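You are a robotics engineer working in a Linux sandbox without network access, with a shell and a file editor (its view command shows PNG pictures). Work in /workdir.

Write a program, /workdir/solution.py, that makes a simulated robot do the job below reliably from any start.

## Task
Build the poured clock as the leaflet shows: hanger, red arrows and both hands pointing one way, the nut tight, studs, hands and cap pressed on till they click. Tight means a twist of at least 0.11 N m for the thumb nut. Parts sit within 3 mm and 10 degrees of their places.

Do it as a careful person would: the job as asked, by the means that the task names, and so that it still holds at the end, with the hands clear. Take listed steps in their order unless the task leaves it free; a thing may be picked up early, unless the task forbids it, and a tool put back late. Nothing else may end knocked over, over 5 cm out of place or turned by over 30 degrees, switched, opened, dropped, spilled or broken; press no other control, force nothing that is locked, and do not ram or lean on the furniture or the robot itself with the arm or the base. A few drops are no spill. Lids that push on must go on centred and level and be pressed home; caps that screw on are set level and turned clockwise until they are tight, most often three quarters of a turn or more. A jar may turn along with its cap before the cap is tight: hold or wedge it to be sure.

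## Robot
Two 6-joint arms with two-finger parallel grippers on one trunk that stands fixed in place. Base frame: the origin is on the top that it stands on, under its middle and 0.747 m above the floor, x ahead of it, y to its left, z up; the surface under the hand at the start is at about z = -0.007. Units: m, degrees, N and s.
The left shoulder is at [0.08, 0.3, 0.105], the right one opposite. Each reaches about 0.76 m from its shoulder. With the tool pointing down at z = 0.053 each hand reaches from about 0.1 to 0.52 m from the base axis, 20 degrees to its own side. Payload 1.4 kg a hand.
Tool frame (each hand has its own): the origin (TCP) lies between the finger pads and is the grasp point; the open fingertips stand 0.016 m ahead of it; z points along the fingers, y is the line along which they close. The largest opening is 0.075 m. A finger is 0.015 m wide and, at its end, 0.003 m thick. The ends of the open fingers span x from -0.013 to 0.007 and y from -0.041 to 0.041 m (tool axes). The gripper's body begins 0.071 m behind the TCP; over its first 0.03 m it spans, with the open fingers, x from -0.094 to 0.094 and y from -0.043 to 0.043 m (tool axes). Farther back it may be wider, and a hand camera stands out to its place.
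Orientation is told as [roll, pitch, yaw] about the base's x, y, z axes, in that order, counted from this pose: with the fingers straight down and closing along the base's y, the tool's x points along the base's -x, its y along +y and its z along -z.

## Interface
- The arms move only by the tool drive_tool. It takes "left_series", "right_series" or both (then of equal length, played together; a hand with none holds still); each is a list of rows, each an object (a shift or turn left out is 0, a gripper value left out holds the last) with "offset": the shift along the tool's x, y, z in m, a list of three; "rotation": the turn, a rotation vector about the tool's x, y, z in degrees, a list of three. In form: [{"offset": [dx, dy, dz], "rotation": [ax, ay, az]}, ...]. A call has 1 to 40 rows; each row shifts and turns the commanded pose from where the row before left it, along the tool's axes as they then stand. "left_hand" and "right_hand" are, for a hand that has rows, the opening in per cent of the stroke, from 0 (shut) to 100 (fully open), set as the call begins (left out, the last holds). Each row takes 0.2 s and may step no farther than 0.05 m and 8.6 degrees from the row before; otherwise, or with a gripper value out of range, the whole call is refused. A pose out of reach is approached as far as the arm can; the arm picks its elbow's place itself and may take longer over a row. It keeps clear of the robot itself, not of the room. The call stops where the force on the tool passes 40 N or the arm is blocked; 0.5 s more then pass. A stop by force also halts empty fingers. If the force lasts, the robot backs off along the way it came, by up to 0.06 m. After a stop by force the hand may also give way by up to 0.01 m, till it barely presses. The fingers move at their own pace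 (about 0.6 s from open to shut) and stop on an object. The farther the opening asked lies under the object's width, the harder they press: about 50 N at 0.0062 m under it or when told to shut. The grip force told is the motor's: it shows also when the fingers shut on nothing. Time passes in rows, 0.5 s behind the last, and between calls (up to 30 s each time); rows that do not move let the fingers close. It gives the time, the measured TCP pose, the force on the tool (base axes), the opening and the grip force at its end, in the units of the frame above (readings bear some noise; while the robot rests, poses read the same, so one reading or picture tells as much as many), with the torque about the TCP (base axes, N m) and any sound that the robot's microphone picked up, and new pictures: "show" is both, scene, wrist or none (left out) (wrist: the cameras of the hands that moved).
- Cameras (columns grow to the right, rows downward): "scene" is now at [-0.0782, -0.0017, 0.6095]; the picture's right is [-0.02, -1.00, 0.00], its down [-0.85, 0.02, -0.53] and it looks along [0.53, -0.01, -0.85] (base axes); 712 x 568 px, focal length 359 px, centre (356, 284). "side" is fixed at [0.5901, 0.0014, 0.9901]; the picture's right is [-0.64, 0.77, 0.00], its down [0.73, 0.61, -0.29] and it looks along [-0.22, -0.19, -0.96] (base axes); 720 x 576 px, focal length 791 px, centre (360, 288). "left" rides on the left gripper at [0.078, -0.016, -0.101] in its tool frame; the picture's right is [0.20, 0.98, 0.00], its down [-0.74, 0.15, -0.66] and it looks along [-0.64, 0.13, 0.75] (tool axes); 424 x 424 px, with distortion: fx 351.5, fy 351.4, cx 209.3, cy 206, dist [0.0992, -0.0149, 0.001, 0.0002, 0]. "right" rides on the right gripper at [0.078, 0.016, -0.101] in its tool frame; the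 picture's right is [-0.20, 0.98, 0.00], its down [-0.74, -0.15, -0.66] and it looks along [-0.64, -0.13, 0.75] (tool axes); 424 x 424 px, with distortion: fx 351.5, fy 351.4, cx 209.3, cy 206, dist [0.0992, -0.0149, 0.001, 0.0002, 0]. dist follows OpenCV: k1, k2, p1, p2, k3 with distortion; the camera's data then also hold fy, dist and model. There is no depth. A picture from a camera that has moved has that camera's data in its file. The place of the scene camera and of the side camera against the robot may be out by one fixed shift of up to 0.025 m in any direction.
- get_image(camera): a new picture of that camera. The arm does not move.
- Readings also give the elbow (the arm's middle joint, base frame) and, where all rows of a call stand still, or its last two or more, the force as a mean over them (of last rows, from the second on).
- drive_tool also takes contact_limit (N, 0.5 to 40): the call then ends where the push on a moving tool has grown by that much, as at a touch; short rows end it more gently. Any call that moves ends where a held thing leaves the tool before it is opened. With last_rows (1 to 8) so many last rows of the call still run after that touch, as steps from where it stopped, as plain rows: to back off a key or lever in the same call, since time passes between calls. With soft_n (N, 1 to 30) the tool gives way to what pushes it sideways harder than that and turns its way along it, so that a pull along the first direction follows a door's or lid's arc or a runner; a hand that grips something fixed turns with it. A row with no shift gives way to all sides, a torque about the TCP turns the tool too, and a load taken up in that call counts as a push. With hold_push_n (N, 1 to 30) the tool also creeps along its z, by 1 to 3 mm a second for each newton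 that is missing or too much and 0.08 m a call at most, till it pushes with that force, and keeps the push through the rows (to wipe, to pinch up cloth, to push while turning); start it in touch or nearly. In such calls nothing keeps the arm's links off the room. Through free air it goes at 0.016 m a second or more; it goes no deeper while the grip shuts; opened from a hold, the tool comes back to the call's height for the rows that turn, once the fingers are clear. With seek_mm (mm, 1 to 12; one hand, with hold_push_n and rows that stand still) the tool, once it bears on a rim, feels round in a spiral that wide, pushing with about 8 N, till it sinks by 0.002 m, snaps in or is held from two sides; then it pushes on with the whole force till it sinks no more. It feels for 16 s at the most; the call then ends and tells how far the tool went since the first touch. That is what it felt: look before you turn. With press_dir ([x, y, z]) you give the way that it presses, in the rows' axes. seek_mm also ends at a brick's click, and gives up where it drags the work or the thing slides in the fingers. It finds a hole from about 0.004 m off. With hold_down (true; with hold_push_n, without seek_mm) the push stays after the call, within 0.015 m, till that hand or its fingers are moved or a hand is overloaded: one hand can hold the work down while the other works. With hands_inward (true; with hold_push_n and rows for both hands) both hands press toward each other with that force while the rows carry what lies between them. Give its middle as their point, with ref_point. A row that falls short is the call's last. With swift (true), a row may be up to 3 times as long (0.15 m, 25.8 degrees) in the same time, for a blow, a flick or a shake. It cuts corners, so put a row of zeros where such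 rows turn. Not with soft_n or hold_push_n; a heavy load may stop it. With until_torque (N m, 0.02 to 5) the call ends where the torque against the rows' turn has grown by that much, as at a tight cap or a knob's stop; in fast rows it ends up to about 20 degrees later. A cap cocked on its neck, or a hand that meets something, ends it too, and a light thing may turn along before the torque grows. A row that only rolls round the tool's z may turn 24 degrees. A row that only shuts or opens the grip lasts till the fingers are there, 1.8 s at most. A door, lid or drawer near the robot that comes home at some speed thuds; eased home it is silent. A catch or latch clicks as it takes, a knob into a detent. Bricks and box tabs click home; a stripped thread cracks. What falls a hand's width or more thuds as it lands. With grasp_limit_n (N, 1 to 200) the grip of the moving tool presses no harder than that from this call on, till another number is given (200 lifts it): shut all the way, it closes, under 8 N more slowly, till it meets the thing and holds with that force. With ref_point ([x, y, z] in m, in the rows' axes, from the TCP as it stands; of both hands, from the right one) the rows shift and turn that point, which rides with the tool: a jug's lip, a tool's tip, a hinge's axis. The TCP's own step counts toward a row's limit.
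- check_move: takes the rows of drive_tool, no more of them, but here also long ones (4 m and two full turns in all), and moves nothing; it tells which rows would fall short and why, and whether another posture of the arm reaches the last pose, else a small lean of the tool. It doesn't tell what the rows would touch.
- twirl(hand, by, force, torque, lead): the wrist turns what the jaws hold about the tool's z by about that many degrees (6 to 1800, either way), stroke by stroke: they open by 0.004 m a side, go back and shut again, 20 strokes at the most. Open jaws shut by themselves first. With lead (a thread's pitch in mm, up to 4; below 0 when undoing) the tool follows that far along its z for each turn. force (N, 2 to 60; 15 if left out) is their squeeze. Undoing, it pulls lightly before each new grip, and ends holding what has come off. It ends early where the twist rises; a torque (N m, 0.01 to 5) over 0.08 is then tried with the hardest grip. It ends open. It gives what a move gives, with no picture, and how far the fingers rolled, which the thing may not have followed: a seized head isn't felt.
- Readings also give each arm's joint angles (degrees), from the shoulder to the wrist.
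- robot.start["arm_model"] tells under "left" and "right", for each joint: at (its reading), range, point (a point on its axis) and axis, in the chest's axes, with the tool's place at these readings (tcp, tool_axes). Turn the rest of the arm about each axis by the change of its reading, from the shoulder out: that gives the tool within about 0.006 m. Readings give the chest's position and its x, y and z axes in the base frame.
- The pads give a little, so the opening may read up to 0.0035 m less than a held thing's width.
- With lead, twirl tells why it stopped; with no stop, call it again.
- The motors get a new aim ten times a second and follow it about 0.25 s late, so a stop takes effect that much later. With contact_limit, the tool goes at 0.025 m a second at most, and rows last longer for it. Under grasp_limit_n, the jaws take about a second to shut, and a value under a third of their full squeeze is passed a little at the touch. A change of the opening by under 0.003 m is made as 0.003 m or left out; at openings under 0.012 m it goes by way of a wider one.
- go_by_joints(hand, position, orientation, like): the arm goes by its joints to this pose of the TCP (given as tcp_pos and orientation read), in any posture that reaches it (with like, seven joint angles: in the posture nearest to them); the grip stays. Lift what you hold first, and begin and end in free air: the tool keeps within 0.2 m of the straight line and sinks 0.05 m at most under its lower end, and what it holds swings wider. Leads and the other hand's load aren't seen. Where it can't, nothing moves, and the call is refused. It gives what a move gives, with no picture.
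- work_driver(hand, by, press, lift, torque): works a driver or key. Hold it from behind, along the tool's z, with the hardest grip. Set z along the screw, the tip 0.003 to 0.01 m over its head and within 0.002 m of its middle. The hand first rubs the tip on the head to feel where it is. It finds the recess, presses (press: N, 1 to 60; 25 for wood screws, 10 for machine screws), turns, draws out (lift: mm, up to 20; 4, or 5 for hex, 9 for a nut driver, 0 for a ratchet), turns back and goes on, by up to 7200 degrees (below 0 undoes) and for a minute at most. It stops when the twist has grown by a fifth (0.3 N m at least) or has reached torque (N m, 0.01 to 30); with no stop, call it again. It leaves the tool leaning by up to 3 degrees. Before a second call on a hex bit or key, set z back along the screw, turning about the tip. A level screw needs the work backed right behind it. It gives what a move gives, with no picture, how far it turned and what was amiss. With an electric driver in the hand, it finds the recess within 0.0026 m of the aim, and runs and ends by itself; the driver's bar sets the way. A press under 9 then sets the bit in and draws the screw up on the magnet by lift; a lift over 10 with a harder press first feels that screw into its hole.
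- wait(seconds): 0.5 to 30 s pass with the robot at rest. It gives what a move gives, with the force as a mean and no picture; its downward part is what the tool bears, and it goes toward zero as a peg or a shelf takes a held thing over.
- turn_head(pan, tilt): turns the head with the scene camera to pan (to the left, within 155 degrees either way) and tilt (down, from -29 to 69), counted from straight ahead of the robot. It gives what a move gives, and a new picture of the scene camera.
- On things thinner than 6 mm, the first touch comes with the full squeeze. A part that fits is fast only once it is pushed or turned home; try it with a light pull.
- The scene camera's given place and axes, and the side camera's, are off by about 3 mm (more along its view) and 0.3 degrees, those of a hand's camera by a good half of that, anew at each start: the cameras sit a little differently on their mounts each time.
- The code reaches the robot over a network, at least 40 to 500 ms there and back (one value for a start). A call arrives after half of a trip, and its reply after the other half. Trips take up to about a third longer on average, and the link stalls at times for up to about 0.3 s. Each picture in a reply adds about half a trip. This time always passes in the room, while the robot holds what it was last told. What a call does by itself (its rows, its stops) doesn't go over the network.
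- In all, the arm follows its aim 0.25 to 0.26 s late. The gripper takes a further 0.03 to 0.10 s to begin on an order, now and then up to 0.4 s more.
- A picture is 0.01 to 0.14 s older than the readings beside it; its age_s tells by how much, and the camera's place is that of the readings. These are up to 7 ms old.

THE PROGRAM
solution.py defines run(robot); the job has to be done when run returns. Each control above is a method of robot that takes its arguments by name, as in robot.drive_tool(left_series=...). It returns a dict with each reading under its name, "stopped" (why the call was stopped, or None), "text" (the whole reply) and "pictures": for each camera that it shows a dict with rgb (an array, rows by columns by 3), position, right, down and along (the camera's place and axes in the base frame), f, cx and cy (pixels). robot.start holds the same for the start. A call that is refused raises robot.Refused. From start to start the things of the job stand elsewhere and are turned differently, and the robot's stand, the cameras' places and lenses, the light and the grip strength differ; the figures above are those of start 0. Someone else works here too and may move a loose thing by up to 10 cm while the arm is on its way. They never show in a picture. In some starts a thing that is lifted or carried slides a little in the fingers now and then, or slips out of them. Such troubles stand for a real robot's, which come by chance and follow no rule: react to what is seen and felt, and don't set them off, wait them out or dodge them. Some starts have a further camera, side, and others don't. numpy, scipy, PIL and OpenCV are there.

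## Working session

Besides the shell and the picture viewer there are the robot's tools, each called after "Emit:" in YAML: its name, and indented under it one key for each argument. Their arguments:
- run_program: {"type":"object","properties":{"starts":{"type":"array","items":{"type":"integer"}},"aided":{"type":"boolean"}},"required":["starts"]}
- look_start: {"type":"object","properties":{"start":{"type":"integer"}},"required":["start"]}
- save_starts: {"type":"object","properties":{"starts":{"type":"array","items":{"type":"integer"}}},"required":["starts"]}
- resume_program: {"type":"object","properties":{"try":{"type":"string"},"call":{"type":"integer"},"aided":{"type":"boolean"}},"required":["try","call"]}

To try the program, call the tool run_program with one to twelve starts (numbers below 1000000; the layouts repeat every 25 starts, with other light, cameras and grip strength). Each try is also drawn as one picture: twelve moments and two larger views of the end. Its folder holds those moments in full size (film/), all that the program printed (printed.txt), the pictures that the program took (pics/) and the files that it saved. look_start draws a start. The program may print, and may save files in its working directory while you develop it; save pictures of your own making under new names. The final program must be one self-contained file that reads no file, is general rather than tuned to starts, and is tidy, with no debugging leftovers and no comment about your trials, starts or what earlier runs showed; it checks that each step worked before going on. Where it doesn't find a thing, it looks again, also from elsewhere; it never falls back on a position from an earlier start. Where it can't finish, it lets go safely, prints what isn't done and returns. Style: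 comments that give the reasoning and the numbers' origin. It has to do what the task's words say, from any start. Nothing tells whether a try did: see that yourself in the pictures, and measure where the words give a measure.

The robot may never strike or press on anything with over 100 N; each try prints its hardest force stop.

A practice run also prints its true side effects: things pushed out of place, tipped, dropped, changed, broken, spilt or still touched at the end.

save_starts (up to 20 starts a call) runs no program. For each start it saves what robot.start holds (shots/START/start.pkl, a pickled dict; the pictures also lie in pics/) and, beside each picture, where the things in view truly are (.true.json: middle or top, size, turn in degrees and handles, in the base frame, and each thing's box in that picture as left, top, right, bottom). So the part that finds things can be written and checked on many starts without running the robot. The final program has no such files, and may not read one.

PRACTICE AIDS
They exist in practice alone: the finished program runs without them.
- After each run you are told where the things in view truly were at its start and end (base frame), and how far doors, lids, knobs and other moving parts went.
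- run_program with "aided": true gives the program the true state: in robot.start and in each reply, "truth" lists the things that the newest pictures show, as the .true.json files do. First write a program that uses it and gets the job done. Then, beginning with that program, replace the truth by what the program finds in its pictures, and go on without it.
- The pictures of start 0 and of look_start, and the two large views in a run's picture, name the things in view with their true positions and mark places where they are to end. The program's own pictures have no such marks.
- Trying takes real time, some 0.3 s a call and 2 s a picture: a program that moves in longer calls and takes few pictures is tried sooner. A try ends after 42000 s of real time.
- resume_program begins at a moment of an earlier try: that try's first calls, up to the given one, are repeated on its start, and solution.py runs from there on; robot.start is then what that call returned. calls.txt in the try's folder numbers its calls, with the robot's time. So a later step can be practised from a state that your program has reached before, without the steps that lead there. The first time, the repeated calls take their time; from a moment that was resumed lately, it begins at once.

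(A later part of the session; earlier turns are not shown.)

```bash
cd /workdir/src && grep -n -v "#dev" *.py | awk '{s=$0; sub(/^[^:]*:[0-9]+:/,"",s); if (length(s)>100) print}'
```

```text
d_vision.py:82:        return (flat * (1 + k1 * r2 + k2 * r2 ** 2 + skew) + r2 * [p2, p1]) * self.focal + self.centre
d_vision.py:152:        return offset, np.minimum(contrast[best], 1) * peak[best] * (self.along_edge(found, normals, 0) >= 0)
d_vision.py:281:        offsets, strength = (picture.tint_edges(thing.name, pixels, normals, reach) if outline.by_tint
e_arm.py:46:    return np.r_[at_height(grid(np.linspace(-72, 7, 5), (-opening / 2 - 25, opening / 2 + 25)), -60),
e_arm.py:50:                 np.concatenate([at_height(circle(62, -44, 0, 8), z) for z in (-115, -142, -169, -195)]),
e_arm.py:107:        stretched = np.interp(joints[2] / DEG, (22, 32), (3, 1))    # the model holds less well there
e_arm.py:119:            torque[..., k] = (np.cross(lever, [0, 0, -9.81]) * links[k][..., :3, LINKS[k][1]]).sum(-1)
e_arm.py:174:            leans = np.pad(0.5 * DEG * beyond * axes / norm(axes, axis=1, keepdims=True), [(0, 0), (3, 0)])
e_arm.py:229:            step /= max(1, norm(step[:3]) / 49, norm(step[3:]) / (8.5 * DEG))   # the next row catches up
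f_world.py:98:            thing.loosen([0.5, 0.2, 0.5, 2 * DEG, 6 * DEG, 2 * DEG], thing.parent.pose @ shift(z=12))
f_world.py:202:        choices = [(self.table, inv(floor) @ pose, sigmas) for pose in self.guesses(picture, thing, z)]
g_motion.py:87:            parts += [(circle(120, 45, y, 8), 700), (circle(136, *arm.axis, 16), 200)] * (arm is resting)
g_motion.py:121:        room[(abs(xs[:, None] - 110) < 220) & (abs(abs(ys) - ARM_Y) < 70)] = 99     # the parked arms
g_motion.py:122:        self.walls.heights = np.float32([np.where(room < margin, 2000, -np.inf) for margin in (12, 15, 35)])
g_motion.py:134:            rows = np.r_[0, np.cumsum(np.maximum(norm(np.diff(tools[:, :3, 3], axis=0), axis=1) / 36,
g_motion.py:139:        allowed = ((crowding, way, rows) for crowding, way, rows in offers if crowding < 1.2 * BLOCKED
g_motion.py:140:                   and arm.allows(way[np.searchsorted(rows, np.linspace(min(0.5, rows[-1]), rows[-1], 30))]))
h_search.py:15:        self.specks = []                # places where a small part may be: odds against, name, point
h_search.py:41:            seen = self.observe(self.head_picture(5 * round(pan / 5), min(5 * round(tilt / 5), 65)), BIG[:3])
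h_search.py:60:                sure |= {other for other in big if other in seen and self.read_arrow(self.last, other)}
h_search.py:98:        views += [(thing.middle * (1 + 60 / norm(thing.middle)), 250, 20)       # hidden from the head
h_search.py:101:            views += [([*arm.axis + reach * turn(Z, arm.side * angle * DEG)[:2, X], 0], 400, 30, 0, [arm])
h_search.py:145:            (other.shape.spots[:, 3] == thing.shape.spots[0, 3]) & (other.shape.spots[:, 4] > 0), :3])
h_search.py:165:                        and (size > 0.35 or self.support(point, thing)[0] is not self.kit["dial"])):   # its pattern
h_search.py:228:            place = upright(inv(parent.pose) @ shift(*self.last.on_level(pixel, z + middle[Z])[0, :2], z))
h_search.py:230:            sigmas = doubt(np.ptp(thing.shape.corners[:, Y]) / 7, 0.15, 0.3, 0 if any_way else 15, lying)
h_search.py:234:            if norm((parent.pose @ hole)[:2, 3] - point[:2]) < 9:       # or cocked, with its pin in a hole
h_search.py:235:                choices += [(parent, hole @ way @ shift(-2.4, 0, 4.3) @ turn(Y, 32 * DEG), doubt(1, 1, 7))
h_search.py:238:        if thing.name in KNOBS:         # seen end on, a lying one looks like one that stands, as most do
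h_search.py:239:            favours += [np.interp(local[Z, Z], (-1, -0.9, 0.9, 1), (0.08, 0, 0, 0.12)) for _, local, _ in choices]
h_search.py:249:            if thing.name in BIG + ("puck",) and thing is not without and thing.rests_on(self.table):
i_planning.py:48:        over[:, Z, 3] = np.where(abs(leans) < 95 * DEG, HOLDS[name][1] - 4.5 - corners[..., Z].min(1),
i_planning.py:178:            return [Station(self.table, raised(self.kit["puck"].within(self.table), 35), tips, 0, 3)]
i_planning.py:187:        ways = resting_poses(part)[:1 if tilt_of(part.pose) < 0.7 and part.root.parent is self.table else 2]
i_planning.py:233:            around = [shift(*step) for step in circle(12 if tries < 20 else 4, corners=4)] + [shift(z=11)]
i_planning.py:316:            seats = [Station(self.kit["dial"], hole, level, 4.6, *heights) for hole in raised(HOLES, z)
i_planning.py:321:            seats = [Station(self.kit["movement"], shift(z=z) @ ahead, level, SHAFT[-1][1] - z, *heights)]
j_handling.py:36:                    or thing.name in KNOBS and thing.parent in seen and self.last.cover(thing) > 30):
j_handling.py:77:            # Any higher, and the upper finger would miss; by a knob the lower one rides on the table.
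j_handling.py:134:        dial.put(arm, inv(grip) @ ahead @ rim_tip(np.arccos(normal[Z])) @ inv(ahead), doubt(3, 0.7, 1, 2.5))
j_handling.py:139:        arm.move(half @ half @ start, 10, opening=0, grasp_limit_n=200)     # before it can slide off
j_handling.py:171:            ways = [sight, -sight] if norm(off[:2]) < 0.8 else [-off, off] if norm(off[:2]) < 2 else [-off]
j_handling.py:178:            sunk = part.name == "stud" and ledge > max(target + 5, off[Z] + 2.3)    # past its one edge
j_handling.py:186:                part.hand_over(arm, inv(part.pose) @ shift(*miss * sight[Z] * sight / (sight @ sight)) @ part.pose)
j_handling.py:238:        arm.push(part.pose[:3, 3], force * ahead - [0, 0, 4], tipped * tip * across + twisted * [0, 0, DEG])
j_handling.py:270:        self.travel(arm, self.above(arm, raised(place(), station.top + 6) @ inv(part.within(arm)), 14))
j_handling.py:302:        arm.move(shift(*-RIM_WAY * arm.pose[:2, Z] / norm(arm.pose[:2, Z]), -1) @ arm.pose, 6, free=False)
j_handling.py:408:                way = np.concatenate([between(*ends, turn_step=4.5 * DEG) for ends in zip(way, way[1:])])
k_job.py:11:        if part.name == "thumb nut":    # its thread may have caught, and the clock would rise with it
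k_job.py:22:        if awkward and part.parent is self.kit["board"] and not self.pulled and (pull := self.plan_pull(part)):
k_job.py:84:                        if abs(arm.pose[Z, Y]) > 0.7 and norm(self.kit["dial"].middle - arm.pose[:3, 3]) < 100:
```

```bash
cd /workdir/dev && cat ed.py build.py lint.py; cat ../src/a_base.py
```

```text
import re
def sub(f,*pairs):
    f='/workdir/src/'+f.replace('.py','')+'.py' if '/' not in f else f;s=open(f).read()
    for a,b in zip(pairs[::2],pairs[1::2]):
        assert s.count(a)==1,(f,a,s.count(a));s=s.replace(a,b)
    open(f,'w').write(s)
def redef(f,name,new):
    """replace a def (with its body) by new text"""
    f='/workdir/src/'+f.replace('.py','')+'.py' if '/' not in f else f;L=open(f).read().split('\n');I=[i for i,l in enumerate(L) if re.match(r' *(def|class) '+name+r'\b',l)];assert len(I)==1,(name,I)
    i=I[0];d=len(L[i])-len(L[i].lstrip());j=i+1
    while j<len(L) and (not L[j].strip() or len(L[j])-len(L[j].lstrip())>d): j+=1
    while new and not L[j-1].strip(): j-=1
    open(f,'w').write('\n'.join(L[:i]+(new.strip('\n').split('\n') if new else [])+L[j:]))
"""python dev/build.py [final] [main file]  ->  solution.py ; always writes dev/prog.py (importable dev build)"""
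import glob,sys,re
src='\n\n'.join(open(f).read() for f in sorted(glob.glob('/workdir/src/*.py')))
open('/workdir/dev/prog.py','w').write(src+'\n\n'+open('/workdir/dev/hooks.py').read())
if 'final' in sys.argv:
    open('/workdir/solution.py','w').write(''.join(l for l in src.splitlines(True) if not l.rstrip().endswith('#dev')))
elif len(sys.argv)>1:
    extra=open('/workdir/dev/'+sys.argv[1]).read() if sys.argv[1].endswith('.py') else ''
    open('/workdir/dev/live.py','w').write(open('/workdir/dev/prog.py').read()+'\n'+extra)
    open('/workdir/solution.py','w').write("import sys,importlib.util as u\ndef run(robot):\n    s=u.spec_from_file_location('prog','/workdir/dev/live.py');m=u.module_from_spec(s);sys.modules['prog']=m;s.loader.exec_module(m);m.dev_run(robot)\n")
# undefined globals, unused names, unknown attributes, long lines
import ast, builtins, symtable, sys, re
src=open(sys.argv[1] if len(sys.argv)>1 else '/workdir/solution.py').read()
top=symtable.symtable(src,'s','exec')
defined={s.get_name() for s in top.get_symbols() if s.is_assigned() or s.is_imported() or s.is_namespace()}
used=set()
def walk(t):
    for s in t.get_symbols():
        n=s.get_name()
        if s.is_referenced() and (s.is_global() or t is top):
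            used.add(n)
            if n not in defined and not hasattr(builtins,n): print('UNDEFINED',n,'in',t.get_name(),t.get_lineno())
    for c in t.get_children(): walk(c)
walk(top)
print('unused globals',sorted(defined-used))
tree=ast.parse(src)
for f in ast.walk(tree):
    if isinstance(f,ast.FunctionDef):
        st={n.id for n in ast.walk(f) if isinstance(n,ast.Name) and isinstance(n.ctx,ast.Store)}|{a.arg for a in f.args.args}
        ld={n.id for n in ast.walk(f) if isinstance(n,ast.Name) and isinstance(n.ctx,ast.Load)}
        u=st-ld-{'_','self'}
        if u: print('unused local',f.name,u)
attrs_ld={n.attr for n in ast.walk(tree) if isinstance(n,ast.Attribute) and isinstance(n.ctx,ast.Load)}
attrs_st={n.attr for n in ast.walk(tree) if isinstance(n,ast.Attribute) and isinstance(n.ctx,ast.Store)}
meths={f.name for c in ast.walk(tree) if isinstance(c,ast.ClassDef) for f in c.body if isinstance(f,ast.FunctionDef)}
cattr={t.id for c in ast.walk(tree) if isinstance(c,ast.ClassDef) for f in c.body if isinstance(f,ast.Assign) for tt in f.targets for t in ast.walk(tt) if isinstance(t,ast.Name)}
print('unused methods',sorted(m for m in meths-attrs_ld if not m.startswith('__')))
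print('attrs never read',sorted(attrs_st-attrs_ld))
selfld={n.attr for n in ast.walk(tree) if isinstance(n,ast.Attribute) and isinstance(n.ctx,ast.Load) and isinstance(n.value,ast.Name) and n.value.id in('self','arm','part','thing','picture','relief','station','seat','knob')}
print('unknown attrs',sorted(selfld-attrs_st-meths-cattr))
L=src.split('\n');print(len(L),'lines; >100:',[i+1 for i,l in enumerate(L) if len(l)>100])
"""Builds the poured clock of the leaflet.

The arms are soft and their readings are some degrees out, while the parts fit within
tenths of a millimetre. So one Kalman filter keeps the errors of both arms and of the
cameras together with the poses of all things, and every picture updates it by fitting the
things' edges. Each part is brought over its seat by that filter, finds the last half
millimetre by touch, and is looked at again before the next one is taken.

Lengths are millimetres and angles radians, except at the robot's interface.
"""
import contextlib
import copy
import itertools
import re

import cv2
import numpy as np
from numpy.linalg import inv, norm
from scipy.spatial import ConvexHull, QhullError
from scipy.spatial.transform import Rotation

DEG = np.pi / 180
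X, Y, Z = range(3)


class Trouble(Exception):
    """A step did not work out; it may be tried again."""


class Stopped(Trouble):
    """The robot ended a move early."""


class NoWay(Trouble):
    """Something stands between an arm and its goal."""


# A degenerate fit or pose counts as a step gone wrong, too.
FAULTS = (Trouble, ValueError, IndexError, ArithmeticError, QhullError, cv2.error)


# ------------------------------------------------------------------ poses

def shift(x=0.0, y=0.0, z=0.0):
    pose = np.eye(4)
    pose[:3, 3] = x, y, z
    return pose


def turn(axis, angle):
    """The pose turned about one axis; an array of angles gives an array of poses."""
    pose = np.tile(np.eye(4), np.shape(angle) + (1, 1))
    a, b = (axis + 1) % 3, (axis + 2) % 3
    pose[..., a, a] = pose[..., b, b] = np.cos(angle)
    pose[..., b, a] = np.sin(angle)
    pose[..., a, b] = -np.sin(angle)
    return pose


def twist(six):
    """Shift and rotation vector as a pose."""
    six = np.asarray(six, float)
    pose = np.tile(np.eye(4), six.shape[:-1] + (1, 1))
    pose[..., :3, :3] = Rotation.from_rotvec(six[..., 3:]).as_matrix()
    pose[..., :3, 3] = six[..., :3]
    return pose


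def untwist(pose):
    return np.r_[pose[:3, 3], Rotation.from_matrix(pose[:3, :3]).as_rotvec()]


def apply(pose, points):
    return points @ np.swapaxes(pose[..., :3, :3], -1, -2) + pose[..., None, :3, 3]


def adjoint(pose):
    """Carries a small twist from the pose's own axes to the axes it is given in."""
    out = np.zeros((6, 6))
    out[:3, :3] = out[3:, 3:] = pose[:3, :3]
    out[:3, 3:] = np.cross(pose[:3, 3], pose[:3, :3].T).T
    return out


def yaw_of(pose):
    return np.arctan2(pose[1, 0] - pose[0, 1], pose[0, 0] + pose[1, 1])


def tilt_of(pose):
    return np.arccos(np.clip(pose[2, 2], -1, 1))


def upright(pose):
    """The pose with its tilt taken out."""
    return shift(*pose[:3, 3]) @ turn(Z, yaw_of(pose))


# ------------------------------------------------------------------ arm kinematics

# Offset and axis of each joint, and the joints' ranges, as in robot.start["arm_model"].
# The fingers stand 44 mm off the last joint's axis.
LINKS = [((60, 0, 105), Z), ((20, 0, 0), Y), ((0, 0, 264), Y),
         ((-60, 0, 245), Y), ((0, 0, 74), X), ((0, 0, 0), Z)]
TCP = np.array([44, 0, 166.2])
ARM_Y = 300
RANGES = DEG * np.array([[-148, -88, 2, -88, -88, -118], [148, 118, 175, 88, 88, 118]])
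STRAIGHT = np.arctan2(60, 245)          # the elbow's reading with the arm stretched out
STROKE = 75
DOWN = turn(Y, np.pi)                   # the tool's axes with the fingers straight down


def link_poses(side, joints):
    """Poses of the six links and of the tool; side is 1 for the left arm, -1 for the right."""
    pose, poses = shift(y=side * ARM_Y), []
    for k, (offset, axis) in enumerate(LINKS):
        pose = pose @ shift(*offset) @ turn(axis, joints[..., k])
        poses.append(pose)
    return poses + [pose @ shift(*TCP)]


def joints_for(side, tool):
    """Closed-form joint angles with the elbow up; NaN where a pose is out of reach."""
    wrist = tool[..., :3, 3] - tool[..., :3, :3] @ TCP - LINKS[0][0] - [0, side * ARM_Y, 0]
    swivel = np.arctan2(wrist[..., 1], wrist[..., 0])
    hand = turn(Z, -swivel) @ tool
    pitch = np.arctan2(hand[..., 0, 2], hand[..., 2, 2]) % (2 * np.pi)
    out = norm(wrist[..., :2], axis=-1) - 20 - 74 * np.sin(pitch)
    up = wrist[..., 2] - 74 * np.cos(pitch)
    upper, fore = 264, np.hypot(245, 60)
    cosine = (out ** 2 + up ** 2 - upper ** 2 - fore ** 2) / (2 * upper * fore)
    bend = np.arccos(np.where(abs(cosine) < 1.004, np.clip(cosine, -1, 1), np.nan))
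    shoulder = np.arctan2(out, up) - np.arctan2(fore * np.sin(bend), upper + fore * cosine)
    elbow = bend + STRAIGHT
    return np.stack([swivel, shoulder, elbow, pitch - shoulder - elbow,
                     np.arcsin(np.clip(-hand[..., 1, 2], -1, 1)),
                     np.arctan2(hand[..., 1, 0], hand[..., 1, 1])], -1)


def joint_room(joints):
    """How far the joint nearest to its end stop is from it; negative if out of reach."""
    room = np.minimum(joints - RANGES[0], RANGES[1] - joints).min(-1)
    return np.nan_to_num(room, nan=-1.0)
```

```bash
cd /workdir/src && for s in "d_vision 80,82" "d_vision 148,152" "d_vision 280,283" "e_arm 44,52" "e_arm 105,108" "e_arm 117,120" "e_arm 172,175" "e_arm 227,230" "f_world 96,99" "f_world 201,203" "g_motion 85,88" "g_motion 119,142"; do set -- $s; echo "--- $1"; sed -n $2p $1.py; done
```

```text
--- d_vision
        k1, k2, p1, p2, _ = self.lens
        skew = np.clip(2 * flat @ [[p2], [p1]], -0.1, 0.1)
        return (flat * (1 + k1 * r2 + k2 * r2 ** 2 + skew) + r2 * [p2, p1]) * self.focal + self.centre
--- d_vision
        best = np.arange(len(pixels)), merit.argmax(1)
        curve = np.minimum(before[best] - 2 * here[best] + after[best], -1e-6)
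        offset = steps[best[1]] + peak[best] * 0.25 * (before[best] - after[best]) / curve
        found = pixels + offset[:, None] * normals
        return offset, np.minimum(contrast[best], 1) * peak[best] * (self.along_edge(found, normals, 0) >= 0)
--- d_vision
        pixels, normals, flow = outline.trace(pose)
        offsets, strength = (picture.tint_edges(thing.name, pixels, normals, reach) if outline.by_tint
                             else picture.nearest_edges(pixels, normals, reach))
        rows = np.einsum("nk,nkj->nj", normals, flow)
--- e_arm
    """The gripper behind its fingers: racks that slide out with them, motor and camera."""
    half = max(43, opening / 2 + 28)
    return np.r_[at_height(grid(np.linspace(-72, 7, 5), (-opening / 2 - 25, opening / 2 + 25)), -60),
                 at_height(grid(np.linspace(-93, 6, 6), np.linspace(-half, half, 5)), -71),
                 at_height(grid([-94], np.linspace(-half, half, 5)), -50),
                 at_height(grid((-93, -44, 6), (-half, half)), -88),
                 np.concatenate([at_height(circle(62, -44, 0, 8), z) for z in (-115, -142, -169, -195)]),
                 np.concatenate([at_height(circle(width, 80, -16 * side, 10), z)
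                                 for width, z in ((28, -88), (38, -100), (34, -122))]),
--- e_arm
        joints = joints_for(self.side, self.reading)
        kept = np.exp(-abs(joints - self.joints) / (0.6 * DEG) - 0.05)
        stretched = np.interp(joints[2] / DEG, (22, 32), (3, 1))    # the model holds less well there
        self.belief.fade(self.play, kept, stretched * PLAY * np.sqrt(1 - kept ** 2))
--- e_arm
            moment = moment + MASSES[k - 1][0] * (links[k] @ [*MASSES[k - 1][1], 1])[..., :3]
            lever = (moment - mass * links[k][..., :3, 3]) / 1000
            torque[..., k] = (np.cross(lever, [0, 0, -9.81]) * links[k][..., :3, LINKS[k][1]]).sum(-1)
        swing = joints - DEG * np.array([0, 20, 90, 60, 0, 0])      # from a usual posture
--- e_arm
            beyond = np.isnan(self.joints_at(tools)).any(1, keepdims=True)
            axes = np.cross(-TCP, (inv(tools) @ [*self.axis, LINKS[0][0][Z], 1])[:, :3])
            leans = np.pad(0.5 * DEG * beyond * axes / norm(axes, axis=1, keepdims=True), [(0, 0), (3, 0)])
            tools = tools @ shift(z=12) @ twist(leans) @ shift(z=-12)
--- e_arm
            command = link_poses(self.side, np.clip(aim + lead + FRICTION * self.slack, *RANGES))[6]
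            step = untwist(inv(commands[-1]) @ command)
            step /= max(1, norm(step[:3]) / 49, norm(step[3:]) / (8.5 * DEG))   # the next row catches up
            steps.append(ROW_GRAIN * np.round(step / ROW_GRAIN))
--- f_world
        yaw = 0 if thing.name in ROUND else 6
        if isinstance(thing.parent, Arm):       # it pivots between the pads, and slides up or down
            thing.loosen([0.5, 0.2, 0.5, 2 * DEG, 6 * DEG, 2 * DEG], thing.parent.pose @ shift(z=12))
            thing.loosen(doubt(0, 2 * (thing.name != "dial"), 0, yaw * thing.name.endswith("hand")),
--- f_world
        sigmas = doubt(40, 2, 1, 15) if thing.name == "leaflet" else doubt(40, 0.1, 0.1, 15)
        choices = [(self.table, inv(floor) @ pose, sigmas) for pose in self.guesses(picture, thing, z)]
        return (self.try_poses(picture, thing, choices) > 0).any()
--- g_motion
            y = arm.axis[Y]
            parts += [(box(20, 100, y - 110, y + 110), 20), (circle(96, *arm.axis, 12), 140)]
            parts += [(circle(120, 45, y, 8), 700), (circle(136, *arm.axis, 16), 200)] * (arm is resting)
        shape = Shape(99)
--- g_motion
        for nx, ny, offset in sides[sides[:, :2] @ corner > -0.5]:
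            room = np.minimum(room, -nx * xs[:, None] - ny * ys - offset)
        room[(abs(xs[:, None] - 110) < 220) & (abs(abs(ys) - ARM_Y) < 70)] = 99     # the parked arms
        self.walls.heights = np.float32([np.where(room < margin, 2000, -np.inf) for margin in (12, 15, 35)])

    def route(self, arm, goal, opening):
        """Joint postures to the goal by a low arch that has room, and whether that is clear."""
        relief, load, offers = self.relief(arm), arm.load, []
        for arch, wrist in itertools.product((0, 0.12, 0.25, 0.45, 0.7, 1), (0, 1)):
            share = arch * np.array([0, 1, 1, wrist, wrist, 0])
            knots = [arm.aim, *(end + share * (PARKED - end) for end in (arm.aim, goal)), goal]
            way = np.concatenate([np.linspace(a, b, 80) for a, b in zip(knots, knots[1:])])
            tools = arm.tool_at(way)
            # Rows may be 50 mm and 8.6 degrees long; count the way in a little less than that.
            swing = Rotation.from_matrix(np.swapaxes(tools[:-1, :3, :3], 1, 2) @ tools[1:, :3, :3])
            rows = np.r_[0, np.cumsum(np.maximum(norm(np.diff(tools[:, :3, 3], axis=0), axis=1) / 36,
                                                 swing.magnitude() / (7 * DEG)) + 1e-9)]
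            crowding = relief.crowding(arm, tools[1::2], opening, load) @ np.diff(rows)[::2]
            offers.append((crowding, way, rows))
        offers.sort(key=lambda offer: offer[0] + 0.025 * offer[2][-1])
        allowed = ((crowding, way, rows) for crowding, way, rows in offers if crowding < 1.2 * BLOCKED
                   and arm.allows(way[np.searchsorted(rows, np.linspace(min(0.5, rows[-1]), rows[-1], 30))]))
        crowding, way, rows = (clear := next(allowed, None)) or offers[0]
        log(f"  route crowding {crowding:.1f} rows {rows[-1]:.1f}") if crowding > 0.3 else 0  #dev
```

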